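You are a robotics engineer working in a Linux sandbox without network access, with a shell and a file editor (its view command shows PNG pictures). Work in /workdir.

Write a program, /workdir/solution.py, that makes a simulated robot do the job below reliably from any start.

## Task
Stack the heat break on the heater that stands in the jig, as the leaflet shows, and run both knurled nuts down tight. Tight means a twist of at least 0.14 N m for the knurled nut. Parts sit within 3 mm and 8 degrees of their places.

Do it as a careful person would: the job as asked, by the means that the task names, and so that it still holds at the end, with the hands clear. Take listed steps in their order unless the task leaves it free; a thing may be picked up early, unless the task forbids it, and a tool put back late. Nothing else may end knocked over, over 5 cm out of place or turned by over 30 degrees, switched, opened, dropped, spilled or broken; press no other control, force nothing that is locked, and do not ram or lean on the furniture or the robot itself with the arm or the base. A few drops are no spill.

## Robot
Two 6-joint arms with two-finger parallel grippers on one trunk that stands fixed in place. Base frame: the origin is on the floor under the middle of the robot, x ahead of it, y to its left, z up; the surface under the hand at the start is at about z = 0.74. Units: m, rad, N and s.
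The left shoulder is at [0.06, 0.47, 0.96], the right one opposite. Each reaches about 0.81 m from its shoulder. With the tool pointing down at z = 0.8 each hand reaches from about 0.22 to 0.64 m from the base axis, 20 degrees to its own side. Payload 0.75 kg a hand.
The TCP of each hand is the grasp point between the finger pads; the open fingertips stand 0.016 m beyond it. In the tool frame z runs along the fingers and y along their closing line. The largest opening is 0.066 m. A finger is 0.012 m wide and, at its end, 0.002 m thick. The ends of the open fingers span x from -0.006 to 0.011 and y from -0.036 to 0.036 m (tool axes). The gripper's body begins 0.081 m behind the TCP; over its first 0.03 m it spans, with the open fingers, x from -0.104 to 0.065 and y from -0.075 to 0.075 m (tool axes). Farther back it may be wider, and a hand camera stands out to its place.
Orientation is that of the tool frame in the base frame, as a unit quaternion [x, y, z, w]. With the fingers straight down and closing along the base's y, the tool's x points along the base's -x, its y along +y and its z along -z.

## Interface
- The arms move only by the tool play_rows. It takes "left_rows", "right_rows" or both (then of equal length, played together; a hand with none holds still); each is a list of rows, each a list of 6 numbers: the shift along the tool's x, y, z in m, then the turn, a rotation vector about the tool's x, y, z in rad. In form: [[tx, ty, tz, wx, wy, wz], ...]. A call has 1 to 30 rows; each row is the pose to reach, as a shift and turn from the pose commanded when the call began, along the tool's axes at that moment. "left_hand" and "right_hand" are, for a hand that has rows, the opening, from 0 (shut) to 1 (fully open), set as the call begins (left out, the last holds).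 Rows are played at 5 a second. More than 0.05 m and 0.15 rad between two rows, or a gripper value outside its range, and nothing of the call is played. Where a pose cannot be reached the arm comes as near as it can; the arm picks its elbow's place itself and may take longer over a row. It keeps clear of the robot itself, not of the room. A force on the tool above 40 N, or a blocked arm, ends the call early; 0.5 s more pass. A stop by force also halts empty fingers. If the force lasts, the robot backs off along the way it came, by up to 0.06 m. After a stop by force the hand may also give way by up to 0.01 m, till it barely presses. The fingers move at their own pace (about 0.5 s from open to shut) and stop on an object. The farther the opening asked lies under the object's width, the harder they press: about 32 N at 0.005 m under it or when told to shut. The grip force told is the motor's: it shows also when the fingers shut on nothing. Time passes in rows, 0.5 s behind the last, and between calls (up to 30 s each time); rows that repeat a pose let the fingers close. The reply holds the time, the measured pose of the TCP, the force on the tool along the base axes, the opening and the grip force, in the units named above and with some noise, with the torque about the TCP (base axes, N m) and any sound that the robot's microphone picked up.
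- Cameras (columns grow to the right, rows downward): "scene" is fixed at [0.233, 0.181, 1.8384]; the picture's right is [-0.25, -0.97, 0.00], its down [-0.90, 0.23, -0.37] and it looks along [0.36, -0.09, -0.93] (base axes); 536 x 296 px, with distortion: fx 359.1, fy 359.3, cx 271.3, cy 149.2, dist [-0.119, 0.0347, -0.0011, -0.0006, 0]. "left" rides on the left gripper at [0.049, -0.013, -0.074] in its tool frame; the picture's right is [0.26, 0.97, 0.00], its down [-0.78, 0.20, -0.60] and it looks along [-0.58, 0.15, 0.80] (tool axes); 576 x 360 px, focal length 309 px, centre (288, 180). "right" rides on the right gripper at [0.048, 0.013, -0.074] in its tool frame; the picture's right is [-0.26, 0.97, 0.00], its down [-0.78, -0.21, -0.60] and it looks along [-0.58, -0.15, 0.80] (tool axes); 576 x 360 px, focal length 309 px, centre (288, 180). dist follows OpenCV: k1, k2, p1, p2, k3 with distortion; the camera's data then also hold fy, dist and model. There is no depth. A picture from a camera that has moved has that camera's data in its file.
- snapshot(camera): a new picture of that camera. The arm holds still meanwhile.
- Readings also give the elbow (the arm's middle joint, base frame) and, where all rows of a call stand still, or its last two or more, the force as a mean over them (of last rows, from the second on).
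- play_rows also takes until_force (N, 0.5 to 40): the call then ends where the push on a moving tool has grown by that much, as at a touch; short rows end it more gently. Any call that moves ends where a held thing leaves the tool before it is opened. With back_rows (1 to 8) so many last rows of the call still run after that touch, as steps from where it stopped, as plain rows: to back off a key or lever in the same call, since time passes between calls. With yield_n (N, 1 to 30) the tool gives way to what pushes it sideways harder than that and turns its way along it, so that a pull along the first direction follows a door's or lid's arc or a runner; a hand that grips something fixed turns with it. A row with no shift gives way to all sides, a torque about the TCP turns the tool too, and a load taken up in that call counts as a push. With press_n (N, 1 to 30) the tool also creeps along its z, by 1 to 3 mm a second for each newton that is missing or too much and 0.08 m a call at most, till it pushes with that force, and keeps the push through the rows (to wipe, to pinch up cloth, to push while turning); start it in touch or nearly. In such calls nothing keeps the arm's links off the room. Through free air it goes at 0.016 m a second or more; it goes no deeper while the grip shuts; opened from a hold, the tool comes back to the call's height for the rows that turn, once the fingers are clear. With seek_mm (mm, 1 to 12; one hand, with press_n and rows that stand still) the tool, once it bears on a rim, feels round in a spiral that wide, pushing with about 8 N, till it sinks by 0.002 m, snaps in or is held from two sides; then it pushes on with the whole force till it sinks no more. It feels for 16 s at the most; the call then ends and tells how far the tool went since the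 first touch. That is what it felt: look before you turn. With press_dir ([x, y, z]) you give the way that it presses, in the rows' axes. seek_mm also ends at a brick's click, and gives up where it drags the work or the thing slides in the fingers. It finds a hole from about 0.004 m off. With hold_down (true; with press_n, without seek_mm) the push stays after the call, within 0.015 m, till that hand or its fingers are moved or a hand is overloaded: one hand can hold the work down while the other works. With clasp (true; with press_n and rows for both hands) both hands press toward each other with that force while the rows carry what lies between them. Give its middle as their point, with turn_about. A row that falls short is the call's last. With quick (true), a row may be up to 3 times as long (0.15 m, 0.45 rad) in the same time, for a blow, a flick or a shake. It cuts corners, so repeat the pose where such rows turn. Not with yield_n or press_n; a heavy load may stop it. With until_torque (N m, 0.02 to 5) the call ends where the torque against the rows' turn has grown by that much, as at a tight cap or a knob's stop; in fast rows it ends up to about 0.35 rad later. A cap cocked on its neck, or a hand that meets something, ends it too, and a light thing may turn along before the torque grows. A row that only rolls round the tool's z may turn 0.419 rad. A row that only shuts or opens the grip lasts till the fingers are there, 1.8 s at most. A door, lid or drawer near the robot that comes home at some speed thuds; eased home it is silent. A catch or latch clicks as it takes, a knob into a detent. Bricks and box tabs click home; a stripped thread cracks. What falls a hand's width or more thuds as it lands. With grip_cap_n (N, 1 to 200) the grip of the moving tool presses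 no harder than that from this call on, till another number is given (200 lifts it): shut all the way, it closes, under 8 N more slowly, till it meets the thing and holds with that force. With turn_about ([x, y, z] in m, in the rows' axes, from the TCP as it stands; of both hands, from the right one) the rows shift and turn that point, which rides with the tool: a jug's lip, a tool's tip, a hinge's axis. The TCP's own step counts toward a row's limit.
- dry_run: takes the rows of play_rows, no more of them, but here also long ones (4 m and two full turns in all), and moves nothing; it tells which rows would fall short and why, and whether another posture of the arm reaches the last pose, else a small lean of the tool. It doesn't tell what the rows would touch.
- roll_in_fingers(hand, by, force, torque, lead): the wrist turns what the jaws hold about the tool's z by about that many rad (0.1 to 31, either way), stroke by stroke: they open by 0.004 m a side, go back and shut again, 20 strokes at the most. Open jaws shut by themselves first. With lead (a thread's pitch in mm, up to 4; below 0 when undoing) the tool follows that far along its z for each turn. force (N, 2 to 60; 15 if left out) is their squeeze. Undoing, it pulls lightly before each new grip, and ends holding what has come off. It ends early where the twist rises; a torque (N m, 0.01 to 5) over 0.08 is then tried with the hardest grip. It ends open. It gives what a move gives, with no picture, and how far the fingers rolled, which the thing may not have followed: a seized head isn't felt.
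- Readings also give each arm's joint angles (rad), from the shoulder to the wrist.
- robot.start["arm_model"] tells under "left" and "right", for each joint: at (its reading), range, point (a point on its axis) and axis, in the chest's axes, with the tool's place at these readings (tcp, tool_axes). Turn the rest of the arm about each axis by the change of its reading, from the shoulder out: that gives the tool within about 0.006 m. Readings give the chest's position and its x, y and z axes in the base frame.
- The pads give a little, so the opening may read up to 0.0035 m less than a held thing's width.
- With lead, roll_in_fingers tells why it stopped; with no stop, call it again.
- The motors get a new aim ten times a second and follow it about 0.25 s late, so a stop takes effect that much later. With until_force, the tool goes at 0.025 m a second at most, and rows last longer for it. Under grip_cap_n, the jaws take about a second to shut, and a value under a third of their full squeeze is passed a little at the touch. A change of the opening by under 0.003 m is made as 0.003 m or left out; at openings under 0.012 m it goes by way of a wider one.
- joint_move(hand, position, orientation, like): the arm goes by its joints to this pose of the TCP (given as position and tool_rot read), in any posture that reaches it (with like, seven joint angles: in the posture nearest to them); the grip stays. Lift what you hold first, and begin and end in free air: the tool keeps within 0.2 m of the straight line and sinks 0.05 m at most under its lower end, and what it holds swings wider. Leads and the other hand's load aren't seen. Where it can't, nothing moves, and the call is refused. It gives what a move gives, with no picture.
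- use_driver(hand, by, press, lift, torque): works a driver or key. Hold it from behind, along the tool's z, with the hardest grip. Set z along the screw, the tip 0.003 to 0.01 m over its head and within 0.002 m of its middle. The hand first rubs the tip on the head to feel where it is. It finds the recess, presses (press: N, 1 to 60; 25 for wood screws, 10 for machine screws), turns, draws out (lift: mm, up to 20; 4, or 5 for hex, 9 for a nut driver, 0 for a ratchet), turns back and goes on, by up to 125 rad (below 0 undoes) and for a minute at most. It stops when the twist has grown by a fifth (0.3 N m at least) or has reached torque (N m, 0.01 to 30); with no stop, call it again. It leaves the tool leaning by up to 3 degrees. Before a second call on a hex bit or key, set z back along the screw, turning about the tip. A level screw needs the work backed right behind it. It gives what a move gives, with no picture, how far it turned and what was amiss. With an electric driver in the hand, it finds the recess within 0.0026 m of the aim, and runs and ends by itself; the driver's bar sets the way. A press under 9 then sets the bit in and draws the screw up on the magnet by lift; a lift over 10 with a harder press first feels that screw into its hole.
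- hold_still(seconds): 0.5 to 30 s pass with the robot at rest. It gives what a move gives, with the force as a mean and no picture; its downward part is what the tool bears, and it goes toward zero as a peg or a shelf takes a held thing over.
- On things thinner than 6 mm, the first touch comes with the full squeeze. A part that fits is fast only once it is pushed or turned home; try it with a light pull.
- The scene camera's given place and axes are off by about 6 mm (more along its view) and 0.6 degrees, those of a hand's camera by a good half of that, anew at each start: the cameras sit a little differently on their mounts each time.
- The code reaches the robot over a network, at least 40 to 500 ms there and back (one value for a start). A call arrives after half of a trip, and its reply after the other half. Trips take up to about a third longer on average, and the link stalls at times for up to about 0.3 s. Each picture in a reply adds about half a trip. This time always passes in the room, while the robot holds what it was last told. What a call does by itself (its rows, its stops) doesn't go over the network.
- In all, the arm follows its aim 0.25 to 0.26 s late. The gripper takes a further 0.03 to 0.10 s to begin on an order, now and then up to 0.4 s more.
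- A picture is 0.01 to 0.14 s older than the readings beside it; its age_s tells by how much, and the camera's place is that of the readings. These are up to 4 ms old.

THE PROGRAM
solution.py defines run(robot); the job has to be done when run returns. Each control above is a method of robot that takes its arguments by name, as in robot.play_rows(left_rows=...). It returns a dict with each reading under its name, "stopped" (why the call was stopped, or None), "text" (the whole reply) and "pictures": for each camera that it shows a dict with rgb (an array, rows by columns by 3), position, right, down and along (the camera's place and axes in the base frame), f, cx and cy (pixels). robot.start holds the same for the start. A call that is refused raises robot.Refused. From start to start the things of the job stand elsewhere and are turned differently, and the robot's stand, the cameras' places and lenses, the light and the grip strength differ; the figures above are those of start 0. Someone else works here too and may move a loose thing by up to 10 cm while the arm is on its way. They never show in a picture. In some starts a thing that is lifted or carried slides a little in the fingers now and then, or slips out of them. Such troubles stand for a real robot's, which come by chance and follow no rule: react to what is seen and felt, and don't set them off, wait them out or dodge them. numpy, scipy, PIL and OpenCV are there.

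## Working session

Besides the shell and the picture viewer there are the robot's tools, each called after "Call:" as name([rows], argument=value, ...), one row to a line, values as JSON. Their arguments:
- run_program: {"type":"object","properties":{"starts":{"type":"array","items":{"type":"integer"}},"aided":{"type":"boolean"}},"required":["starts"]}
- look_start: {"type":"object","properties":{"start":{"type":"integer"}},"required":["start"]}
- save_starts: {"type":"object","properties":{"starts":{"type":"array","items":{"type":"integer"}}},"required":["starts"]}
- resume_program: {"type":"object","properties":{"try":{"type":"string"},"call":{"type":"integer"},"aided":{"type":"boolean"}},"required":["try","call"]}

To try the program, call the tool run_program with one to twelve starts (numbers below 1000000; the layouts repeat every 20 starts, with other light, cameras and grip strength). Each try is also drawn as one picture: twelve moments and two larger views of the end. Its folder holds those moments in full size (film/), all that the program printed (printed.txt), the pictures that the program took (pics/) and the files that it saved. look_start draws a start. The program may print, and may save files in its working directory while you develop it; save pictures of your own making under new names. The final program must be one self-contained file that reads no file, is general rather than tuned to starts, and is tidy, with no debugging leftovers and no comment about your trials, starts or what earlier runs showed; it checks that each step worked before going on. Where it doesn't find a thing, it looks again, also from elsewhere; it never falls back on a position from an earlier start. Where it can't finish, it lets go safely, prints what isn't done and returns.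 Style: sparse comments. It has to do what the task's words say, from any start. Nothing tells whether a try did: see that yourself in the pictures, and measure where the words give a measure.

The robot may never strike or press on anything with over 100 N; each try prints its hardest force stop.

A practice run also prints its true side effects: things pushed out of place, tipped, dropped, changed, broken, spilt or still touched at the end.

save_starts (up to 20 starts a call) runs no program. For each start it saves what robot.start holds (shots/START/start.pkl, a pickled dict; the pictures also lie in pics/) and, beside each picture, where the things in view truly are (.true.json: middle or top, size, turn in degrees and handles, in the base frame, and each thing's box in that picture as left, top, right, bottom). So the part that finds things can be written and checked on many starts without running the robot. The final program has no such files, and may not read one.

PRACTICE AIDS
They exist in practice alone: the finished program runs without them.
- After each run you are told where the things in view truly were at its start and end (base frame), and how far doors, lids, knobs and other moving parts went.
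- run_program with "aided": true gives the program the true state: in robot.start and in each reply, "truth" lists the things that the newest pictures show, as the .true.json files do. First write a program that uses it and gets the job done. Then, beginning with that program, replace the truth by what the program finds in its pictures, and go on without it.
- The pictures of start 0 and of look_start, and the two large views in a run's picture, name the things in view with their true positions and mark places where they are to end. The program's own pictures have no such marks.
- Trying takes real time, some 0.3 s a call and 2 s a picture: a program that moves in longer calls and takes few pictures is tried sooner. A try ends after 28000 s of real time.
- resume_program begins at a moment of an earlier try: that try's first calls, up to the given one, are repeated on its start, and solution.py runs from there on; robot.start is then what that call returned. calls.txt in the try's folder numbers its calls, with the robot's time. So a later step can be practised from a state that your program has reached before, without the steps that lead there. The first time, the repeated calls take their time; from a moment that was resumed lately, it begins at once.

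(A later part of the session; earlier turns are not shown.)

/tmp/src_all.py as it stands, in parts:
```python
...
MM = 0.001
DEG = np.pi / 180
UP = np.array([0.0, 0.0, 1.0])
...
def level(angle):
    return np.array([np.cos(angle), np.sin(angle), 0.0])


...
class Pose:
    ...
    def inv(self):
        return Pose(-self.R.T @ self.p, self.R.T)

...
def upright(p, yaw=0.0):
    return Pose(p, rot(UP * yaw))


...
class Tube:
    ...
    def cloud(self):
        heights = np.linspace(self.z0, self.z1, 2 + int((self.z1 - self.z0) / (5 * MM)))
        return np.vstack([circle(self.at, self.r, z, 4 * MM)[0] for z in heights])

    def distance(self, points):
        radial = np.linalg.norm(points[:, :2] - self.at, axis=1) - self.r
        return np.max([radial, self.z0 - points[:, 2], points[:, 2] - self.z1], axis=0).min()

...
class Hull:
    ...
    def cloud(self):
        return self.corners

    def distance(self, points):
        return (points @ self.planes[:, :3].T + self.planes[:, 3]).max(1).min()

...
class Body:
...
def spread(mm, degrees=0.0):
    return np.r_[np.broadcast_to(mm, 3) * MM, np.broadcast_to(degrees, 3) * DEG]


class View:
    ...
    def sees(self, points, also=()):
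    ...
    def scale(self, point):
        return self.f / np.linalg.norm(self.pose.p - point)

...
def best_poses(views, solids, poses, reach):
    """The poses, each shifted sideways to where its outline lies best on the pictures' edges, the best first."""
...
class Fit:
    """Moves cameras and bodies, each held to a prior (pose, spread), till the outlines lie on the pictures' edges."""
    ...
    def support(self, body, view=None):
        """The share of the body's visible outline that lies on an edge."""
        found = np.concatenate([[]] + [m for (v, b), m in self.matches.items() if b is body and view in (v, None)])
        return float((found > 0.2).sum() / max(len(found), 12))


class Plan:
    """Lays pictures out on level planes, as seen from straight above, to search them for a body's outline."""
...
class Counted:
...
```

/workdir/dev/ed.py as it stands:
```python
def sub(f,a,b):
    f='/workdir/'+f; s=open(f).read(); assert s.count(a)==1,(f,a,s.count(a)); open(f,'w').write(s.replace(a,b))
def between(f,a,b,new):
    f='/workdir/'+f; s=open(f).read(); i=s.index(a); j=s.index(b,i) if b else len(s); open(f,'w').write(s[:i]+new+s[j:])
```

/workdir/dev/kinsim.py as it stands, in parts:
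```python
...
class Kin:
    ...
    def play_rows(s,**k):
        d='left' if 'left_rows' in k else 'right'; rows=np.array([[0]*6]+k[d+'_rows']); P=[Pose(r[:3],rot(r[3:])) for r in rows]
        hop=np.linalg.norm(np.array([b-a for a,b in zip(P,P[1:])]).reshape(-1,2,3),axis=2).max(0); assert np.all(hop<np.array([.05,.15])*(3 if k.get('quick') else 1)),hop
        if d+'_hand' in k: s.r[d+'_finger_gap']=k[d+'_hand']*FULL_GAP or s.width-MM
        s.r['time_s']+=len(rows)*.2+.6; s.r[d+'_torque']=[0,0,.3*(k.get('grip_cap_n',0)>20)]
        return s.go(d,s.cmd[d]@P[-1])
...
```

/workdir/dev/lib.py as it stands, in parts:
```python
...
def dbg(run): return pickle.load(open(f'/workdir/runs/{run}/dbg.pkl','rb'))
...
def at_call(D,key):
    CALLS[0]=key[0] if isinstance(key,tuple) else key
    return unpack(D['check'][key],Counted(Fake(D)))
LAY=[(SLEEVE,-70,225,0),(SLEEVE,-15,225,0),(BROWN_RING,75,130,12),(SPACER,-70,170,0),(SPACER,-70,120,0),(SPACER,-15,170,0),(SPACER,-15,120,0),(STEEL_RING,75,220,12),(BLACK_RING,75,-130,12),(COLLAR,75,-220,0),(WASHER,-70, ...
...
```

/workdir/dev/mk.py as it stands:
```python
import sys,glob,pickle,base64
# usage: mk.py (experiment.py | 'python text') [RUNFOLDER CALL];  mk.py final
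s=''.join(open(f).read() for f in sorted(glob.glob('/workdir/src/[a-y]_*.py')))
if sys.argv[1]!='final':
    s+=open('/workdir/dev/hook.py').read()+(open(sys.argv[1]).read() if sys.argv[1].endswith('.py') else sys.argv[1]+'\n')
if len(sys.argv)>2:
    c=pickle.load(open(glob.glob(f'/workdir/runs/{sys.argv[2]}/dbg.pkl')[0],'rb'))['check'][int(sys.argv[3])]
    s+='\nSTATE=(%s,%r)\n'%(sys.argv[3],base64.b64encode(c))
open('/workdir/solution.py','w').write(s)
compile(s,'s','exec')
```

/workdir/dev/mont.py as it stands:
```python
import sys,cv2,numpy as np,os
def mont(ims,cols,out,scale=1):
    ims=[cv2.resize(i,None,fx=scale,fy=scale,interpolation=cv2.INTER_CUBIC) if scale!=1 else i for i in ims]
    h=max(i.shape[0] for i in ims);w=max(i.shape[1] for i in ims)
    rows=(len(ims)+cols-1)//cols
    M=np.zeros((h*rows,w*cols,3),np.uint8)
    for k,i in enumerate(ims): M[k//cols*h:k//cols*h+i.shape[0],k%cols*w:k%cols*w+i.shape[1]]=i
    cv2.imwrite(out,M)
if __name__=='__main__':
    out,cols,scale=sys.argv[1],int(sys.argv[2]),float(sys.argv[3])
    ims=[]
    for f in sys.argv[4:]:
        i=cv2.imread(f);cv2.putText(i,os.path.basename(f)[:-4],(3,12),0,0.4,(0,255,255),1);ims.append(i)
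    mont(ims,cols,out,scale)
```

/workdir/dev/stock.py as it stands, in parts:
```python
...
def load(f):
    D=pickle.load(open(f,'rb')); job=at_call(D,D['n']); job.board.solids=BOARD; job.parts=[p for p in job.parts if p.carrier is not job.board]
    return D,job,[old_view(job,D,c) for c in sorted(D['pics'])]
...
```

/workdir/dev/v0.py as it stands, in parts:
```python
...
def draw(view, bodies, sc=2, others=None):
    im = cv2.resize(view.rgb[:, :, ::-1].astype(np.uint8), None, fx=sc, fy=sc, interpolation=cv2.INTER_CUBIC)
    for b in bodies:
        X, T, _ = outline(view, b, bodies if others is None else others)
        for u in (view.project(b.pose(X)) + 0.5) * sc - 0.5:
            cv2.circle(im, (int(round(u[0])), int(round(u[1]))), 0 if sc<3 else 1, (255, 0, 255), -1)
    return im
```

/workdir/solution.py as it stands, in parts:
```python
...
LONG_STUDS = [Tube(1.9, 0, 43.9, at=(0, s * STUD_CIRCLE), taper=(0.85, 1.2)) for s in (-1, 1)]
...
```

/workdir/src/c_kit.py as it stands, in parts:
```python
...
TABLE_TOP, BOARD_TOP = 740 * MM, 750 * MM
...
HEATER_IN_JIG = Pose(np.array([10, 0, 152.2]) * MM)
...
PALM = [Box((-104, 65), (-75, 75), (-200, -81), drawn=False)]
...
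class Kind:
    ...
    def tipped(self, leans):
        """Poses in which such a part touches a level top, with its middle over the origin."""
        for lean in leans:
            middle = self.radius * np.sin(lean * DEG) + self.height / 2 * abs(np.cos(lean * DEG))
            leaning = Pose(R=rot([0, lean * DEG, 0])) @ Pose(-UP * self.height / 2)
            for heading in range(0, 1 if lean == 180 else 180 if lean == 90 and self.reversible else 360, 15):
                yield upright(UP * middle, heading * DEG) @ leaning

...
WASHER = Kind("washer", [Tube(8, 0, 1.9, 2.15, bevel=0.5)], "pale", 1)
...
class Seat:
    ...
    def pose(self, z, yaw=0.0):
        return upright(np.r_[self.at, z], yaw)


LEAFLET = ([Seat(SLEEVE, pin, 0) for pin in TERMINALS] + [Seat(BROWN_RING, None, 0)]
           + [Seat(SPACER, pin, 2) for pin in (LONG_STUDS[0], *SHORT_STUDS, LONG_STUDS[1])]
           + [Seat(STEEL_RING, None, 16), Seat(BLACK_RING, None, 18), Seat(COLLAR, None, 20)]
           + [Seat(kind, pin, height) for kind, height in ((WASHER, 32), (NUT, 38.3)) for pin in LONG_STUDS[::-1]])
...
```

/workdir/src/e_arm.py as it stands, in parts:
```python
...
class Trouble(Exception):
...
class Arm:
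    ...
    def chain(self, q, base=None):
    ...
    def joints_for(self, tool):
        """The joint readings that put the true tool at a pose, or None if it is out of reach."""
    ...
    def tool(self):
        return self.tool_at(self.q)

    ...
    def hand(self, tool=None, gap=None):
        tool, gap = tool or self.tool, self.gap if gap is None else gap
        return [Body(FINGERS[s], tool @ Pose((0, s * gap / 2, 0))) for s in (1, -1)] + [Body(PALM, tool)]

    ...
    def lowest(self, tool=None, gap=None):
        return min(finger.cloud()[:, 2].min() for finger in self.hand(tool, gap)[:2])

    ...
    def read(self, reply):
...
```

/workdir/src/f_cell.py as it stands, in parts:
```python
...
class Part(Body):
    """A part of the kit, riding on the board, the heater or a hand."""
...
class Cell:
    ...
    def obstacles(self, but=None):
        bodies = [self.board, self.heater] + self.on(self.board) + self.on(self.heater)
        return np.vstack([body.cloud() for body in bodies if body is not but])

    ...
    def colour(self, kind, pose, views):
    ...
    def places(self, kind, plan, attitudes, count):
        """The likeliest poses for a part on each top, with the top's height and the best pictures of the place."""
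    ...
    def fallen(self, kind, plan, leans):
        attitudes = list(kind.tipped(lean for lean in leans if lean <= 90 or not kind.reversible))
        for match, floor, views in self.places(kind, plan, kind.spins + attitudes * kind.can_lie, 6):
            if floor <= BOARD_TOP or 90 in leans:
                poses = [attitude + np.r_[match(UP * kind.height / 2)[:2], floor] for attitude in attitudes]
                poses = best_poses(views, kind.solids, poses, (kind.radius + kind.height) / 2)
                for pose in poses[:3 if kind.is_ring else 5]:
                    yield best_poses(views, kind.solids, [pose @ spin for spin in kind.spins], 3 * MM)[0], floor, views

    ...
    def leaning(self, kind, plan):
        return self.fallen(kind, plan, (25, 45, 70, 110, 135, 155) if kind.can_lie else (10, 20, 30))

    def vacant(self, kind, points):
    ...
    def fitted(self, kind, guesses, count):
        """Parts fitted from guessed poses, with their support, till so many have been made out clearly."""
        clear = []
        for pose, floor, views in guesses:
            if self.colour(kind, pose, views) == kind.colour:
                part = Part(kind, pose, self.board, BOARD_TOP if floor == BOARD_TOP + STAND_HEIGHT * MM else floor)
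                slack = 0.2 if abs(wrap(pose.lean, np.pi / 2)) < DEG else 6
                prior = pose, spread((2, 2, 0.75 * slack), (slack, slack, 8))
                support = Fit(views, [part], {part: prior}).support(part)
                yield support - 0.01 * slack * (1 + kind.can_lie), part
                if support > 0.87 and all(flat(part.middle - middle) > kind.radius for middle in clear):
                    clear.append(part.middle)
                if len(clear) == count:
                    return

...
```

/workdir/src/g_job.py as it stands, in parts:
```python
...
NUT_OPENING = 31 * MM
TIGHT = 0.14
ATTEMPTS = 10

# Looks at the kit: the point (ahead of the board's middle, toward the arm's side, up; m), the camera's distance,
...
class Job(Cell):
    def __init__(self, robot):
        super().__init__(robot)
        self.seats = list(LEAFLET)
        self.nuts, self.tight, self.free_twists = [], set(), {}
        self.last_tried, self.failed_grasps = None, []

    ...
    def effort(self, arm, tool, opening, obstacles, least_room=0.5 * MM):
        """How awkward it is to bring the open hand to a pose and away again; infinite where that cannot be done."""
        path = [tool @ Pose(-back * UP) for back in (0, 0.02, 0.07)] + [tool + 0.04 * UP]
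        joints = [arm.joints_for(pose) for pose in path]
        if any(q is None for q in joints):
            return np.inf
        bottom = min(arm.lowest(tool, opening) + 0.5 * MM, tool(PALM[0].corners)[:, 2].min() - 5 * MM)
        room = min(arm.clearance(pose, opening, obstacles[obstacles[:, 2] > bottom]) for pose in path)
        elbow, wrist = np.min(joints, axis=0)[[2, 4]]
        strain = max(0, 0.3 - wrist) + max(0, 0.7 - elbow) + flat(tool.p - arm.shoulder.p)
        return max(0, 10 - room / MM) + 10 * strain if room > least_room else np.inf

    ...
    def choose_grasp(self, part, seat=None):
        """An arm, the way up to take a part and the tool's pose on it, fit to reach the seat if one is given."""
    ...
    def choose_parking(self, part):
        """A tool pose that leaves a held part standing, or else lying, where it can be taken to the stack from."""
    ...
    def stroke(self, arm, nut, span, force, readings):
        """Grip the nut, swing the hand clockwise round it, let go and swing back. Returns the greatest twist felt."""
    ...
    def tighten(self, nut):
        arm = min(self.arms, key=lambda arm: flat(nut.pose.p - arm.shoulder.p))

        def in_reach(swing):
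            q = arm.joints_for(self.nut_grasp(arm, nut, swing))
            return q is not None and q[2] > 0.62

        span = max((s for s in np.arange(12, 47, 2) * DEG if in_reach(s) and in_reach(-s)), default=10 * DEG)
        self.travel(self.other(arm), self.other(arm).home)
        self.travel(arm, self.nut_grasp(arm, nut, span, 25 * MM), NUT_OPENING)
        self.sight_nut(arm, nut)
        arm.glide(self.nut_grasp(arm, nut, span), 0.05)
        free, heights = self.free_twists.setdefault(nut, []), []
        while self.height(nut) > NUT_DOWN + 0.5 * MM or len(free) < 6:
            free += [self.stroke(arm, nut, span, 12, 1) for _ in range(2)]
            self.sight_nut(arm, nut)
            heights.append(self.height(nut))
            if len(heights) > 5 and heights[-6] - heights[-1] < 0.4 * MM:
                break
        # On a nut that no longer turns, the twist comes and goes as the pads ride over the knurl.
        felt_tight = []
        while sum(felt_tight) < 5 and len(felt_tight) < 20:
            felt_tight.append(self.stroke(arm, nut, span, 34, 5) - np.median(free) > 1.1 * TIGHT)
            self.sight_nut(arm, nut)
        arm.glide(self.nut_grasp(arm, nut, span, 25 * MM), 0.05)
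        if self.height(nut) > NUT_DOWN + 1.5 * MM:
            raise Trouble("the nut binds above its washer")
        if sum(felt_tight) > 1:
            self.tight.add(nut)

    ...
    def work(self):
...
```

```bash
cd /workdir; cat > dev/cover2.py <<'EOF'
# grasp coverage for standing parts moved by up to 10 cm
__name__='x'; exec(open('/workdir/dev/kinsim.py').read())
cv2.setNumThreads(1)
job=Job(Counted(Kin(0))); job.board.pose=Pose([.544,-.008,.75]); job.heater.pose=job.board.pose@HEATER_IN_JIG
kind=eval(sys.argv[1]); rng=np.random.default_rng(0); idx=[i for i,s in enumerate(LEAFLET) if s.kind is kind]; bad=[]; hop=[]; n=0
while n<int(sys.argv[2]):
    i=rng.choice(idx); seat=LEAFLET[i]; job.seats=[seat]
    job.parts=[Part(k,job.board.pose@Pose(np.array(x)*MM),job.board) for k,*x in LAY[i+1:]]
    at=(np.array(LAY[i][1:])*[1,1,0]+rng.uniform(20,100)*level(rng.uniform(0,7)))*MM
    p=Part(kind,job.board.pose@upright(at,rng.uniform(-.5,.5)),job.board); c=p.cloud(); c[:,2]=np.maximum(c[:,2],.756)
    if abs(at[0])>.165-kind.radius/2 or abs(at[1])>.28-kind.radius/2 or min(b.distance(c) for b in [job.board]+job.parts)<3*MM or p.distance(job.obstacles()[job.obstacles()[:,2]>.7505]*[1,1,0]+[0,0,.751])<0: continue
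    n+=1; a=tuple((at[:2]/MM).round().astype(int).tolist())
    try:
        if job.choose_grasp(p,seat): continue
        w=job.choose_grasp(p)
        if not w: raise Trouble('x')
        p.carrier,p.offset=w[0],w[2].inv(); job.choose_parking(p); hop.append(a)
    except Trouble as e: bad.append(a)
print(kind.name,'bad',len(bad),'of',n,bad,'hop',hop)
EOF
(timeout 560 python3 dev/cover2.py SPACER 150 &  (timeout 280 python3 dev/cover2.py COLLAR 80; timeout 270 python3 dev/cover2.py NUT 100); wait)
```

```text
black collar bad 0 of 80 [] hop []
knurled nut bad 0 of 100 [] hop []
ceramic spacer bad 1 of 150 [(62, 100)] hop [(70, 179)]
```

```bash
cd /workdir; sed -n '/dropped ceramic spacer \[-69/,/PRINT 152/p' runs/025_start10/out.txt | sed -E "s/\('(washer|red|black|brown|steel|knurled)', [^)]*\),? ?//g" | cut -c1-260; sed -n '145,156p' runs/025_start10/calls.txt; grep -m1 "^  177 take_stock" runs/025_start10/out.txt | sed -E "s/\('(washer|red|black|brown|steel|knurled)', [^)]*\),? ?//g"; cat dev/ov.py; python3 dev/ov.py 025_start10 2 1 "[148,149,150]"
```

```text
dropped ceramic spacer [-69.57 108.52 48.39]
  145 take_stock found 13 of 13 [('ceramic', -15, 170, 7, 0), ('ceramic', -15, 120, 7, 0), ('ceramic', -88, 106, 13, 74)]
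STEP 145 fill 1 ceramic spacer t 383.60 real 388
  145 choose_grasp left tilt 48.00 head 1.52
  149 sight_part 0.62 d [-1.1 0.4 -1.1 0. 0. -0.6] T 2.3 -1.1 -5.9 y-90.0 t90
  !call 152 play_rows stopped in row 6 (left hand): the force on the tool passed its limit at 40 N (the readings are from after the stop); the commanded pose is now the measured one left joints allow a turn about the tool's z of: [2.269, -3.665]|stops so far: 
  145 pick gap 25.80
PRINT 152 Trying again: the left arm stopped: stopped in row 6 (left hand): the force on the tool passed its limit at 40 N (the readings are from after the stop); the commanded pose is now the measured one.
145 383.8 s snapshot
146 410.6 s play_rows
147 414.5 s play_rows
148 421.4 s play_rows
149 425.1 s play_rows
150 425.2 s snapshot
151 427.7 s play_rows
152 429.6 s play_rows
153 430.5 s joint_move
154 433.4 s play_rows
155 434.3 s joint_move
156 435.2 s joint_move
  177 take_stock found 13 of 13 [('ceramic', -15, 120, 7, 0), ('ceramic', -15, 170, 7, 0), ('ceramic', -87, 106, 9, 74)]
import pickle,glob,cv2,numpy as np,sys
sys.path.insert(0,'/workdir/dev')
from mont import mont
# usage: ov.py RUNFOLDER cols scale "[call numbers]" [cropw croph] ; crop is centred on last body's outline; pictures are turned upright
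D=pickle.load(open(f'/workdir/runs/{sys.argv[1]}/dbg.pkl','rb'))
cols=int(sys.argv[2]);sc=float(sys.argv[3]);ims=[]
for i in eval(sys.argv[4]):
    if i not in D['pics']: continue
    d=D['log'].get(i,dict(tag='',uv=[]));im=cv2.imdecode(D['pics'][i]['rgb'],1)[:,:,::-1];im=(255*(im/255.)**.75).astype(np.uint8)
    im=cv2.resize(im,None,fx=sc,fy=sc,interpolation=cv2.INTER_CUBIC)
    for k,uv in enumerate(d['uv']):
        for u in (uv+.5)*sc-.5: cv2.circle(im,(int(round(u[0])),int(round(u[1]))),0 if sc<2.5 else 1,(0,255,255) if k==len(d['uv'])-1 else (255,0,255),-1)
    if len(sys.argv)>5:
        w,h=int(int(sys.argv[5])*sc),int(int(sys.argv[6])*sc)
        c=d['uv'][-1].mean(0)*sc if len(d['uv']) and len(d['uv'][-1]) else np.array([288,100])*sc
        x=int(np.clip(c[0]-w/2,0,im.shape[1]-w));y=int(np.clip(c[1]-h/2,0,im.shape[0]-h));im=im[y:y+h,x:x+w]
    im=im[::-1,::-1].copy();cv2.putText(im,f"{i} {d['tag']}",(3,12),0,0.45,(0,255,255),1);ims.append(im)
mont(ims,cols,'/workdir/pics/m.png')
```

```bash
cd /workdir; cat dev/cases.py; python3 dev/cases.py '025_start*' >/dev/null; ls /tmp/cases | grep 025 | tr '\n' ' '; grep -A4 "^STEP 177" runs/025_start10/out.txt; python3 dev/ov.py 025_start10 2 2 "[150,182]" 250 200
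```

```text
# collects distinct take_stock situations of the given runs into /tmp/cases/*.pkl
exec(open('/workdir/dev/lib.py').read())
import os,re
os.makedirs('/tmp/cases',exist_ok=True)
for f in sorted(glob.glob(f'/workdir/runs/{sys.argv[1]}')):
    run=os.path.basename(f); D=dbg(run); seen={}
    for m in re.finditer(r'(\d+) take_stock',open(f+'/out.txt').read()):
        n=int(m[1])
        if n not in D['check']: continue
        calls=[c for c in sorted(D['pics']) if c<=n and D['pics'][c]['camera']!='scene']; sides=''.join(D['pics'][c]['camera'][0] for c in calls)
        g=re.search(r'(l{4}r{4})?l{4,}r{4,}$',sides)
        if not g: continue
        k=len(g[0]); k=8 if sides.endswith('lrrrr') else k
        T=[]
        for c in calls[-k:]:
            for x in D['truth'].get(c,[]):
                if x['centre'][2]<.78 and not any(y['name']==x['name'] and np.linalg.norm(np.subtract(x['centre'],y['centre']))<.004 for y in T): T.append(x)
        key=(k,str(sorted((x['centre'] for x in T if any(w in x['name'] for w in('ring','collar','spacer','sleeve','washer','knurled'))))))
        if key in seen: continue
        seen[key]=1
        pickle.dump(dict(check={n:D['check'][n]},pics={c:D['pics'][c] for c in calls[-k:]},truth={},T=T,n=n),open(f'/tmp/cases/{run}_{n:04d}.pkl','wb'))
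022_start7_0258.pkl 025_start10_0080.pkl 025_start10_0145.pkl 025_start10_0267.pkl 025_start10_0338.pkl 025_start11_0077.pkl 025_start11_0177.pkl 025_start11_0395.pkl 025_start11_0467.pkl 025_start11_0504.pkl 025_start11_0566.pkl 025_start11_0625.pkl 025_start14_0082.pkl 025_start14_0145.pkl 025_start14_0212.pkl 025_start14_0245.pkl 025_start14_0300.pkl 025_start14_0375.pkl 025_start15_0079.pkl 025_start15_0107.pkl 025_start15_0180.pkl 025_start15_0214.pkl 025_start15_0267.pkl 025_start15_0332.pkl 025_start15_0391.pkl 025_start16_0083.pkl 025_start16_0167.pkl 025_start16_0322.pkl 025_start16_0382.pkl 025_start16_0416.pkl 025_start16_0476.pkl 025_start16_0535.pkl 025_start17_0080.pkl 025_start17_0149.pkl 025_start17_0222.pkl 025_start17_0255.pkl 025_start17_0320.pkl 025_start8_0080.pkl 025_start8_0146.pkl 025_start8_0243.pkl 025_start8_0313.pkl 025_start8_0339.pkl 025_start8_0382.pkl 025_start8_0567.pkl 025_start9_0086.pkl 025_start9_0155.pkl 025_start9_0224.pkl 025_start9_0288.pkl 025_start9_0475.pkl STEP 177 fill 1 ceramic spacer t 486.60 real 473
  177 choose_grasp left tilt 61.00 head 1.38
  181 sight_part 0.81 d [-0.9 0.1 -0.6 -0. 0. 1.3] T 0.6 -0.5 -2.0 y-90.0 t90
  188 sight_part 0.77 d [ 1.6 0.1 -1.2 0. -0. -0.1] T -1.0 -0.7 -0.8 y-90.0 t90
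   after grip low 2.21
```

View /workdir/pics/m.png

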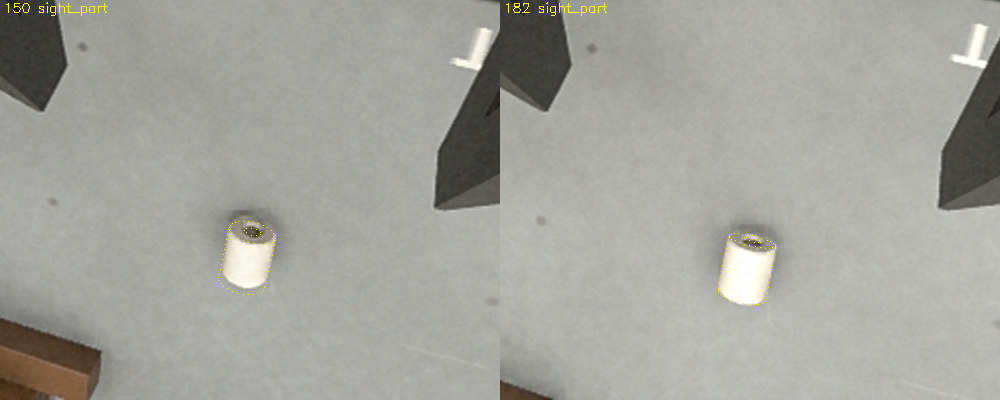

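```bash
cd /workdir; grep "call 152" runs/025_start10/out.txt; cat > /tmp/t.py <<'EOF'
exec(open('/workdir/dev/lib.py').read())
D=dbg('025_start10'); job=at_call(D,177)
T=job.failed_grasps[0]; arm=job.arms[0]; q=arm.joints_for(T); print(T.p,T.R,q,(arm.lowest(T,.026)-.75)/MM)
j2,a=at_call(D,(149,'sight_part')); 
for a in j2.arms: print(a.q,a.tool.p,a.chain(a.q)[2][[2,4]])
print([b.distance(j2.obstacles()[j2.obstacles()[:,2]>.751])/MM for b in arm.hand(T,.026)], T(PALM[0].corners)[:,2].min())
pose,axes,points=arm.chain(q); J=np.r_[np.cross(axes,pose.p-points).T,axes.T]; print(np.linalg.inv(J.T)[:3])
EOF
python3 /tmp/t.py; timeout 560 python3 dev/stock.py '025_start10*,025_start14*' v
```

```text
  !call 152 play_rows stopped in row 6 (left hand): the force on the tool passed its limit at 40 N (the readings are from after the stop); the commanded pose is now the measured one left joints allow a turn about the tool's z of: [2.269, -3.665]|stops so far: 1, the hardest at 40 N|stopped in row 6 (left hand): the force on the tool passed its limit at 40 N (the readings are from after the stop); the commanded pose is now the measured one
[0.47 0.08 0.76] [[ 0.53  0.02  0.85]
 [ 0.02 -1.    0.01]
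 [ 0.85  0.01 -0.53]] [ 1.06  0.83  1.72 -1.65  0.83 -0.73] 4.4235152825528035
[ 1.19  0.68  1.85 -1.53  0.91 -0.75] [0.41 0.07 0.8 ] [[0.15 0.25 1.15]
 [0.21 0.09 0.91]]
[0.44 0.61 1.28 1.34 0.78 2.03] [ 0.61 -0.1   1.01] [[ 0.26 -0.38  1.17]
 [ 0.52 -0.25  1.08]]
[np.float64(6.460456749078347), np.float64(7.271070488704115), np.float64(85.22457739483062)] 0.7178390809930769
[[-2.04  0.89 -2.28 -0.5  -1.24 -1.76]
 [-1.14 -1.59  4.08 -3.27 -0.44  3.44]
 [ 0.   -2.72  0.98  1.59 -0.13 -2.34]]
025_start10_0080 8 14 ok ceramic [-104. 150. 6.] e[0.2 1. 0.2] t90/90 0.82
025_start10_0145 8 34 ok ceramic [-87. 105. 6.] e[-0.3 0.6 0.1] t90/90 0.78
025_start10_0267 8 14 ok ceramic [-54. 104. 6.] e[-0.1 0.2 0.2] t90/90 0.80
025_start14_0082 8 21 MISS ceramic spacer [135. 78. 6.] t90 | FALSE ceramic spacer [42. 56. 6.] 0.77
025_start14_0145 8 32 ok ceramic [-12. 148. 7.] e[0. 0.2 0. ] t0/0 0.93 | ok ceramic [135. 78. 6.] e[0.1 0.2 0.1] t90/90 0.72
025_start14_0212 8 33 ok ceramic [ 47. 106. 7.] e[-0.1 0.4 0. ] t0/0 0.94 | MISS ceramic spacer [135. 78. 6.] t90 | FALSE ceramic spacer [ 132. -273. -3.] 0.80
025_start14_0245 8 28 ok brown [ 65. 127. 13.] e[-0.1 -0.3 0.8] t25/25 0.91 | ok ceramic [ 44. 104. 7.] e[ 0.2 -0.3 0. ] t0/0 0.97 | MISS ceramic spacer [135. 78. 6.] t90 | FALSE ceramic spacer [43. 57. 5.] 0.82
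025_start14_0300 8 28 ok brown [ 65. 122. 13.] e[0.1 0.3 0.4] t26/25 0.91 | MISS ceramic spacer [135. 78. 6.] t90 | FALSE ceramic spacer [ 42. -57. 5.] 0.82
025_start14_0375 18 53 ok brown [ 65. 122. 13.] e[-0.2 0.5 0.5] t26/25 0.90 | ok ceramic [135. 78. 6.] e[1.3 0.6 0. ] t90/90 0.74
```

```bash
cd /workdir; cat > /tmp/e.py <<'EOF'
import sys; sys.path.insert(0,'/workdir/dev')
from ed import *
sub('src/g_job.py','''        joints = [arm.joints_for(pose) for pose in path]
        if any(q is None for q in joints):
            return np.inf
        bottom = min(arm.lowest(tool, opening) + 0.5 * MM, tool(PALM[0].corners)[:, 2].min() - 5 * MM)
''','''        joints, heel = [arm.joints_for(pose) for pose in path], tool(PALM[0].corners)[:, 2].min()
        if any(q is None for q in joints) or heel < TABLE_TOP + 5 * MM:
            return np.inf
        bottom = min(arm.lowest(tool, opening) + 0.5 * MM, heel - 5 * MM)
''')
sub('src/f_cell.py','''        return self.fallen(kind, plan, (25, 45, 70, 110, 135, 155) if kind.can_lie else (10, 20, 30))
''','''        props, leans = self.obstacles(), (25, 45, 70, 110, 135, 155) if kind.can_lie else (10, 20, 30)
        for pose, floor, views in self.fallen(kind, plan, leans):
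            if Body(kind.solids, pose).distance(props[props[:, 2] > floor + MM]) < 8 * MM:
                yield pose, floor, views
''')
sub('src/f_cell.py','''                support = Fit(views, [part], {part: prior}).support(part)
''','''                support = Fit(views, [part], {part: prior}).support(part)
                if not kind.is_ring and self.board.distance([part.middle]) < -MM:
                    continue
''')
EOF
python3 /tmp/e.py; (python3 dev/stock.py '025*' v > /tmp/s025.txt 2>&1; python3 dev/stock.py '022*' v > /tmp/s022.txt 2>&1; echo done)
```

```text
Still running in the background as job /tmp/bash_jobs.1000/006e3321c595 (pid 2378).
```

```bash
cd /workdir; for f in /tmp/s025.txt /tmp/s022.txt; do echo ok $(grep -o ' ok ' $f | wc -l); grep 'BAD\|MISS\|FALSE\|Error' $f | sed -E 's/ok [^|]*(\||$)//g'; done
```

```text
ok 50
025_start11_0077 8 14 MISS washer [ -63. -116. 7.] t66 | FALSE washer [-157. 231. 1.] 0.68
025_start11_0177 18 24 MISS washer [ -63. -116. 7.] t66 | FALSE washer [-157. 156. 1.] 0.70
025_start11_0395 8 14  MISS washer [ -63. -116. 7.] t66 | FALSE washer [-157. 232. 1.] 0.74
025_start11_0467 8 19 MISS washer [ -63. -116. 7.] t66 |  FALSE washer [-157. 231. 1.] 0.71
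025_start11_0504 8 59 MISS washer [ -63. -116. 7.] t66 |  FALSE washer [-157. 212. 1.] 0.73
025_start11_0566 18 24 MISS washer [ -63. -116. 7.] t66 |  FALSE washer [-157. 232. 1.] 0.70
025_start11_0625 8 15 MISS washer [ -63. -116. 7.] t66 |  FALSE washer [-157. 231. 1.] 0.71
025_start15_0180 8 17 BAD red [-12. 230. 12.] e[-3.4 -4.9 0.3] t0/0 0.99 | BAD red [-67. 229. 12.] e[-3.5 -3.9 0.3] t0/0 0.99 | BAD brown [ 78. 135. 13.] e[-3.3 -5.2 0.1] t0/0 0.96 | BAD ceramic [-12. 125. 7.] e[-3.6 -4.8 -0.1] t0/0 0.89 | BAD ceramic [-12. 175. 7.] e[-3.6 -4.8 -0.1] t0/0 0.90 | BAD ceramic [-67. 124. 7.] e[-3.6 -3.8 -0.1] t0/0 0.84 | BAD ceramic [-67. 174. 7.] e[-3.6 -3.8 -0.1] t0/0 0.85 | BAD steel [ 78. 225. 13.] e[-3.3 -4.9 0.1] t0/0 0.93 | BAD black [ 79. -125. 13.] e[-4.3 -5.5 0.2] t0/0 0.94 | BAD black [ 80. -215. 6.] e[-5.3 -5.7 0.5] t0/0 0.93 | BAD washer [-18. -47. 11.] e[-3.8 -5.1 -0.2] t0/0 0.95 | BAD knurled [ -10. -180. 6.] e[-5.1 -5.4 0.6] t0/0 0.98 | BAD knurled [ -65. -181. 6.] e[-5.2 -4.3 0.7] t0/0 0.94
025_start15_0214 8 9 BAD red [-12. 230. 12.] e[-3. -4.9 0.3] t0/0 0.96 | BAD red [-67. 229. 12.] e[-3.1 -3.9 0.3] t0/0 0.99 | BAD brown [ 78. 135. 13.] e[-3. -5.2 0. ] t0/0 0.97 | BAD ceramic [-12. 125. 7.] e[-3.3 -4.9 -0.1] t0/0 0.95 | BAD ceramic [-12. 175. 7.] e[-3.3 -4.9 -0.1] t0/0 0.88 | BAD ceramic [-67. 125. 7.] e[-3.3 -4.8 -0.1] t0/0 0.85 | BAD ceramic [-67. 175. 7.] e[-3.2 -4.8 -0.1] t0/0 0.87 | BAD steel [ 78. 225. 13.] e[-2.8 -4.9 0.1] t0/0 0.93 | BAD black [ 79. -125. 13.] e[-4.4 -5.4 0.1] t0/0 0.94 | BAD black [ 80. -215. 6.] e[-5.4 -5.6 0.4] t0/0 0.93 | BAD washer [-18. -47. 11.] e[-3.8 -5. -0.3] t0/0 0.99 | BAD knurled [ -10. -180. 6.] e[-5.2 -5.3 0.6] t0/0 0.98 | BAD knurled [ -65. -180. 6.] e[-5.3 -5.2 0.6] t0/0 0.94
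025_start15_0267 18 14 BAD red [-12. 230. 12.] e[-3.3 -4.7 0.2] t0/0 1.00 | BAD red [-67. 229. 12.] e[-3.4 -3.6 0.2] t0/0 1.00 | BAD brown [ 78. 135. 13.] e[-3. -4.9 -0.2] t0/0 0.98 | BAD ceramic [-12. 125. 7.] e[-3.4 -4.6 -0.2] t0/0 0.92 | BAD ceramic [-12. 175. 7.] e[-3.4 -4.7 -0.1] t0/0 0.91 | BAD ceramic [-67. 125. 7.] e[-3.5 -4.6 -0.3] t0/0 0.89 | BAD ceramic [-67. 175. 7.] e[-3.6 -4.7 -0.3] t0/0 0.86 | BAD steel [ 78. 225. 13.] e[-3. -4.7 -0. ] t0/0 0.97 | BAD black [ 79. -125. 13.] e[-4.1 -5.3 0. ] t0/0 0.94 | BAD black [ 80. -215. 6.] e[-5.1 -5.5 0.1] t0/0 0.95 | BAD washer [-18. -47. 11.] e[-3.7 -5.1 -0.3] t0/0 0.96 | BAD knurled [ -10. -180. 6.] e[-5.1 -5.2 0.5] t0/0 0.97 | BAD knurled [ -65. -180. 6.] e[-5.2 -5.2 0.5] t0/0 0.91
025_start15_0332 8 20 BAD red [-12. 230. 12.] e[-3.1 -4.9 0.2] t0/0 0.96 | BAD red [-67. 229. 12.] e[-3.2 -3.9 0.3] t0/0 0.99 | BAD brown [ 78. 135. 13.] e[-2.9 -5.3 -0.1] t0/0 0.97 | BAD ceramic [-12. 125. 7.] e[-3.3 -5. -0.1] t0/0 0.91 | BAD ceramic [-12. 175. 7.] e[-3.3 -4.9 -0.2] t0/0 0.92 | BAD ceramic [-67. 125. 7.] e[-3.3 -4.9 -0.1] t0/0 0.88 | BAD ceramic [-67. 175. 7.] e[-3.4 -4.9 -0.1] t0/0 0.83 | BAD steel [ 78. 225. 13.] e[-2.8 -5. -0. ] t0/0 0.93 | BAD black [ 79. -125. 13.] e[-4.3 -5.5 0.2] t0/0 0.93 | BAD black [ 80. -215. 6.] e[-5.3 -5.6 0.4] t0/0 0.93 | BAD knurled [ -10. -180. 6.] e[-5. -5.4 0.6] t0/0 0.96 | BAD knurled [-48. -75. 6.] e[-4.6 -4.8 0.6] t180/180 0.90
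025_start15_0391 8 15 BAD red [-12. 230. 12.] e[-3.2 -4.8 0.2] t0/0 0.98 | BAD red [-67. 229. 12.] e[-3.4 -3.8 0.3] t0/0 1.00 | BAD brown [ 78. 135. 13.] e[-3.3 -5.2 0.1] t0/0 0.97 | BAD ceramic [-12. 125. 7.] e[-3.6 -4.8 -0. ] t0/0 0.87 | BAD ceramic [-12. 175. 7.] e[-3.5 -4.9 -0.1] t0/0 0.89 | BAD ceramic [-67. 125. 7.] e[-3.6 -4.8 -0.1] t0/0 0.82 | BAD ceramic [-67. 175. 7.] e[-3.6 -4.8 -0.1] t0/0 0.84 | BAD steel [ 78. 225. 13.] e[-3.2 -4.9 0.1] t0/0 0.93 | BAD black [ 79. -125. 13.] e[-4.3 -5.4 0.2] t0/0 0.93 | BAD black [ 80. -215. 6.] e[-5.3 -5.7 0.4] t0/0 0.92 | BAD knurled [ -11. -180. 6.] e[-4.7 -4.9 0.6] t0/0 0.97
025_start16_0167 18 17 BAD brown [56. 72. 7.] e[-0.6 1.2 1.7] t14/14 0.90
025_start16_0416 8 28 BAD steel [ 72. 126. 15.] e[ 1. -0.7 -2.1] t11/0 0.71
025_start17_0255 8 56 MISS brown fibre ring [-60. 111. 10.] t20 | MISS ceramic spacer [-70. 120. 7.] t0 | FALSE ceramic spacer [-158. 209. 6.] 0.73
ok 57
022_start3_0453 8 59  BAD knurled [-36. -33. 11.] e[ 0.8 0.8 -3.8] t135/32 0.74
022_start3_0584 18 82  BAD knurled [-36. -33. 11.] e[ 1.3 -0.7 -3.2] t135/35 0.73
022_start7_0483 18 84 MISS knurled nut [ 188. -117. -4.] t0
```

```bash
cd /workdir; cat > /tmp/e.py <<'EOF'
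import sys; sys.path.insert(0,'/workdir/dev')
from ed import *
between('src/f_cell.py','        props, leans = self.obstacles()','    def vacant','''        if kind.is_ring:
            return self.fallen(kind, plan, (10, 20, 30))
        props = self.obstacles()
        return ((pose, floor, views) for pose, floor, views in self.fallen(kind, plan, (25, 45, 70, 110, 135, 155))
                if Body(kind.solids, pose).distance(props[props[:, 2] > floor + MM]) < 8 * MM)

''')
EOF
python3 /tmp/e.py; timeout 570 python3 dev/stock.py '025_start11*,025_start17_0255' v
```

```text
025_start11_0077 8 16 MISS washer [ -63. -116. 7.] t66 | FALSE washer [-157. 231. 1.] 0.68
025_start11_0177 18 27 MISS washer [ -63. -116. 7.] t66 | FALSE washer [-157. 156. 1.] 0.70
025_start11_0395 8 16 ok washer [-78. -50. 1.] e[-0.1 0.1 0. ] t180/0 1.00 | MISS washer [ -63. -116. 7.] t66 | FALSE washer [-157. 232. 1.] 0.74
025_start11_0467 8 22 MISS washer [ -63. -116. 7.] t66 | ok knurled [-77. -9. 6.] e[0.2 0.2 0.4] t180/180 0.87 | FALSE washer [-157. 231. 1.] 0.71
025_start11_0504 8 69 MISS washer [ -63. -116. 7.] t66 | ok knurled [-121. -243. 9.] e[-0. 0.2 1. ] t90/90 0.74 | FALSE washer [-157. 212. 1.] 0.73
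025_start11_0566 18 27 MISS washer [ -63. -116. 7.] t66 | ok knurled [-120. -239. 6.] e[ 0.3 -0.2 0.7] t0/0 0.92 | FALSE washer [-157. 232. 1.] 0.70
025_start11_0625 8 16 MISS washer [ -63. -116. 7.] t66 | ok knurled [ -17. -185. 6.] e[-0. -0. 0.7] t0/0 0.94 | FALSE washer [-156. -281. -6.] 0.82
025_start17_0255 8 38 ok brown [-60. 111. 10.] e[-0.9 0.8 0.3] t20/20 0.93 | MISS ceramic spacer [-70. 120. 7.] t0 | FALSE ceramic spacer [-158. 209. 6.] 0.73
```

```bash
cd /workdir; cat > /tmp/e.py <<'EOF'
import sys; sys.path.insert(0,'/workdir/dev')
from ed import *
sub('src/f_cell.py','kind.spins + attitudes * kind.can_lie, 6)','kind.spins + attitudes * (not kind.is_ring), 6)')
EOF
python3 /tmp/e.py; cat > /tmp/t.py <<'EOF'
__name__='x'; exec(open('/workdir/dev/stock.py').read())
ims=[]
for c in ('0077','0177','0395'):
    D,job,V=load(f'/tmp/cases/025_start11_{c}.pkl'); Fit.__init__=_fit
    plan=Plan(V, job.board.pose.p - (0.09, 0, 0), (0.24, 0.44), MM)
    at=list(WASHER.tipped((25,45,70))); loc=lambda p:(job.board.pose.inv()(p)/MM).round().astype(int).tolist()
    print([loc(p.p) for p,f,v in job.places(WASHER,plan,WASHER.spins+at,6)])
    c0=job.board.pose(np.array([-63,-116,0])*MM); views=sorted(V,key=lambda v:-v.scale(c0)*v.sees(c0[None]+.013*UP).mean())[:4]
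    P=best_poses(views,WASHER.solids,[a+c0 for a in at],5*MM)[:3]
    for p in P:
        b=Part(WASHER,p,job.board); s=Fit(views,[b],{b:(p,spread((2,2,4.5),(6,6,8)))}).support(b); print(loc(b.middle),round(b.pose.lean/DEG),round(s,2),job.colour(WASHER,p,views))
        if p is P[0] and c=='0077': ims=[draw(v,[b],4,'',60) for v in views]
mont(ims,4,'/workdir/pics/m.png')
EOF
python3 /tmp/t.py
```

```text
[[-14, -120, 12], [71, -121, 20], [84, 116, 20], [-32, -45, 8], [-32, -32, 8], [-32, 17, 8], [-32, 43, 8], [-32, -9, 8], [-32, 4, 8], [-22, -16, 17], [-23, -29, 17], [38, -58, 17], [-7, -1, 113], [20, 38, 113], [20, -38, 113], [-46, -280, -2], [-103, -280, -2], [-88, -280, -2], [-37, 281, -2], [-17, -280, -2], [-53, 280, -2]]
[-63, -117, 8] 63 0.83 pale
[-63, -116, 7] 68 0.69 pale
[-68, -122, 6] 71 0.67 pale
[[-14, -120, 12], [79, -141, 20], [78, 147, 20], [-33, -46, 8], [-32, 36, 8], [-35, 18, 8], [-35, 6, 8], [-35, -26, 8], [-35, -11, 8], [40, -38, 17], [-26, -31, 17], [-26, -13, 17], [20, -38, 113], [21, 37, 113], [-14, 3, 113], [-168, -47, -2], [-167, -9, -2], [-167, -183, -2], [-167, -19, -2], [-167, 21, -2], [-167, -199, -2]]
[-65, -117, 7] 75 0.61 pale
[-64, -117, 8] 72 0.66 pale
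[-59, -114, 6] 70 0.42 pale
[[71, -121, 20], [77, -141, 20], [84, 116, 20], [-78, -50, 0], [-32, -36, 8], [-32, 25, 8], [95, 147, 8], [-32, 46, 8], [-32, 4, 8], [-22, -19, 17], [38, -58, 17], [-22, 6, 17], [-7, -2, 113], [21, 36, 113], [-12, 12, 113], [-69, -281, -2], [-103, -280, -2], [-38, -280, -2], [-89, -280, -2], [-34, 281, -2], [-1, 280, -2]]
[-64, -118, 8] 72 0.66 pale
[-64, -117, 7] 74 0.7 pale
[-68, -121, 8] 71 0.62 pale
```

View /workdir/pics/m.png

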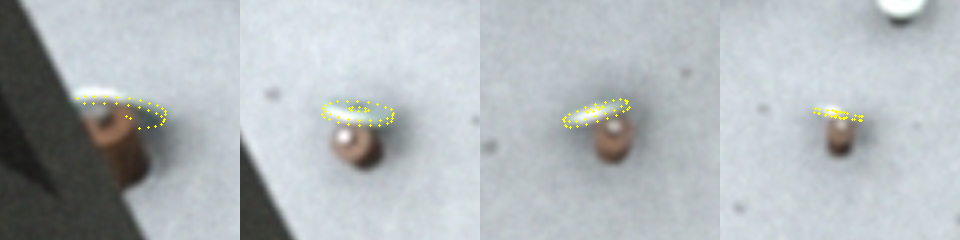

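```bash
cd /workdir; cat > /tmp/e.py <<'EOF'
import sys; sys.path.insert(0,'/workdir/dev')
from ed import *
sub('src/f_cell.py','kind.spins + attitudes * (not kind.is_ring), 6)','kind.spins + attitudes * kind.can_lie, 6)')
EOF
python3 /tmp/e.py; python3 dev/kinsim.py 0 0 > /tmp/k_after.txt; diff <(sed 's/real.*//' /tmp/k_before.txt) <(sed 's/real.*//' /tmp/k_after.txt) && echo same; python3 dev/stock.py '025_start17_0255,025_start10_0145,025_start11_0504,025_start8_0313' v; python3 dev/mk.py final; grep -nE "open\(|pickle|truth|import os|print\(" solution.py; awk 'length>120' solution.py | wc -l; wc -l solution.py; sed -n '/def fallen/,/def take_stock/p' solution.py; tail -45 solution.py
```

```text
same
025_start10_0145 8 36 ok ceramic [-87. 105. 6.] e[-0.3 0.6 0.1] t90/90 0.78
025_start11_0504 8 71 MISS washer [ -63. -116. 7.] t66 | ok knurled [-121. -243. 9.] e[-0. 0.2 1. ] t90/90 0.74 | FALSE washer [-157. 212. 1.] 0.73
025_start17_0255 8 42 ok brown [-60. 111. 10.] e[-0.9 0.8 0.3] t20/20 0.93 | MISS ceramic spacer [-70. 120. 7.] t0 | FALSE ceramic spacer [-158. 209. 6.] 0.73
025_start8_0313 8 21 ok black [ 64. -100. 10.] e[-0.7 -0.6 0.9] t20/20 0.85
1446:                print(f"Trying again: {trouble}.")
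1471:        print(f"Giving up: {trouble}. Not done: {', '.join(undone)}.")
0
1472 solution.py
    def fallen(self, kind, plan, leans):
        attitudes = list(kind.tipped(lean for lean in leans if lean <= 90 or not kind.reversible))
        for match, floor, views in self.places(kind, plan, kind.spins + attitudes * kind.can_lie, 6):
            if floor <= BOARD_TOP or 90 in leans:
                poses = [attitude + np.r_[match(UP * kind.height / 2)[:2], floor] for attitude in attitudes]
                poses = best_poses(views, kind.solids, poses, (kind.radius + kind.height) / 2)
                for pose in poses[:3 if kind.is_ring else 5]:
                    yield best_poses(views, kind.solids, [pose @ spin for spin in kind.spins], 3 * MM)[0], floor, views

    def lying(self, kind, plan):
        return self.fallen(kind, plan, (90, 180)) if kind.can_lie else ()

    def leaning(self, kind, plan):
        if kind.is_ring:
            return self.fallen(kind, plan, (10, 20, 30))
        props = self.obstacles()
        return ((pose, floor, views) for pose, floor, views in self.fallen(kind, plan, (25, 45, 70, 110, 135, 155))
                if Body(kind.solids, pose).distance(props[props[:, 2] > floor + MM]) < 8 * MM)

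    def vacant(self, kind, points):
        return np.all([np.linalg.norm((points - part.middle)[..., :2], axis=-1)
                       > 0.8 * (part.kind.radius + min(part.kind.radius, kind.radius))
                       for part in self.on(self.board)], axis=0)

    def fitted(self, kind, guesses, count):
        """Parts fitted from guessed poses, with their support, till so many have been made out clearly."""
        clear = []
        for pose, floor, views in guesses:
            if self.colour(kind, pose, views) == kind.colour:
                part = Part(kind, pose, self.board, BOARD_TOP if floor == BOARD_TOP + STAND_HEIGHT * MM else floor)
                slack = 0.2 if abs(wrap(pose.lean, np.pi / 2)) < DEG else 6
                prior = pose, spread((2, 2, 0.75 * slack), (slack, slack, 8))
                support = Fit(views, [part], {part: prior}).support(part)
                if not kind.is_ring and self.board.distance([part.middle]) < -MM:
                    continue
                yield support - 0.01 * slack * (1 + kind.can_lie), part
                if support > 0.87 and all(flat(part.middle - middle) > kind.radius for middle in clear):
                    clear.append(part.middle)
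                if len(clear) == count:
                    return

    def take_stock(self, wanted, views):
        while sum(felt_tight) < 5 and len(felt_tight) < 20:
            felt_tight.append(self.stroke(arm, nut, span, 34, 5) - np.median(free) > 1.1 * TIGHT)
            self.sight_nut(arm, nut)
        arm.glide(self.nut_grasp(arm, nut, span, 25 * MM), 0.05)
        if self.height(nut) > NUT_DOWN + 1.5 * MM:
            raise Trouble("the nut binds above its washer")
        if sum(felt_tight) > 1:
            self.tight.add(nut)

    def persist(self, step, subject):
        for attempt in range(ATTEMPTS):
            try:
                if attempt or not self.greys:
                    self.look_around(widely=attempt > 1)
                return step(subject)
            except Trouble as trouble:
                if attempt == ATTEMPTS - 1:
                    raise
                print(f"Trying again: {trouble}.")
                self.withdraw()

    def withdraw(self):
        for _ in range(3):
            with suppress(Trouble):
                return self.back_off()

    def work(self):
        while self.seats:
            self.persist(self.fill, self.seats[0])
            self.seats.pop(0)
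        # The second nut presses the stack together, which may slacken the first.
        for nut in self.nuts + self.nuts[:1]:
            self.persist(self.tighten, nut)
        if len(self.tight) < 2:
            raise Trouble("the fingers slip before the twist is reached")


def run(robot):
    job = Job(robot)
    try:
        job.work()
    except Trouble as trouble:
        undone = [f"put on the {seat.kind.name}" for seat in job.seats] + [f"tighten {2 - len(job.tight)} of the nuts"]
        print(f"Giving up: {trouble}. Not done: {', '.join(undone)}.")
    job.withdraw()
```

```bash
cd /workdir; cat > /tmp/e.py <<'EOF'
import sys; sys.path.insert(0,'/workdir/dev')
from ed import *
sub('src/g_job.py','TIGHT = 0.14\n','TIGHT = 0.14\nSURELY_TIGHT = 1.1 * TIGHT\n')
sub('src/g_job.py','self.nuts, self.tight, self.free_twists = [], set(), {}','self.nuts, self.twists, self.free_twists = [], {}, {}')
sub('src/g_job.py','''        felt_tight = []
        while sum(felt_tight) < 5 and len(felt_tight) < 20:
            felt_tight.append(self.stroke(arm, nut, span, 34, 5) - np.median(free) > 1.1 * TIGHT)
''','''        felt = []
        while sum(twist > SURELY_TIGHT for twist in felt) < 5 and len(felt) < 20:
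            felt.append(self.stroke(arm, nut, span, 34, 5) - np.median(free))
''')
sub('src/g_job.py','''        if sum(felt_tight) > 1:
            self.tight.add(nut)
''','''        felt_twice = sorted(felt)[-2]
        self.twists[nut] = max(felt_twice, self.twists.get(nut, 0))

    def slack_nuts(self):
        return len(LONG_STUDS) - sum(twist > SURELY_TIGHT for twist in self.twists.values())
''')
sub('src/g_job.py','if len(self.tight) < 2:','if self.slack_nuts():')
sub('src/g_job.py','''        job.work()
''','''        job.work()
        print("Done: the stack is on, and the nuts took {:.2f} and {:.2f} N m.".format(*job.twists.values()))
''')
sub('src/g_job.py','{2 - len(job.tight)}','{job.slack_nuts()}')
EOF
python3 /tmp/e.py; python3 dev/kinsim.py 0 0 > /tmp/k_after.txt; diff <(sed 's/real.*//' /tmp/k_before.txt) <(sed 's/real.*//' /tmp/k_after.txt); sed 's/\.3\*(k.get/.1*(k.get/' dev/kinsim.py > /tmp/ks.py; python3 /tmp/ks.py 0 0 | grep -i "giving\|error"; python3 dev/mk.py final; grep -n "\.tight\b" solution.py; cp solution.py dev/final_026.py
```

```text
2a3
> Done: the stack is on, and the nuts took 0.30 and 0.30 N m.
Giving up: the fingers slip before the twist is reached. Not done: tighten 2 of the nuts.
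```

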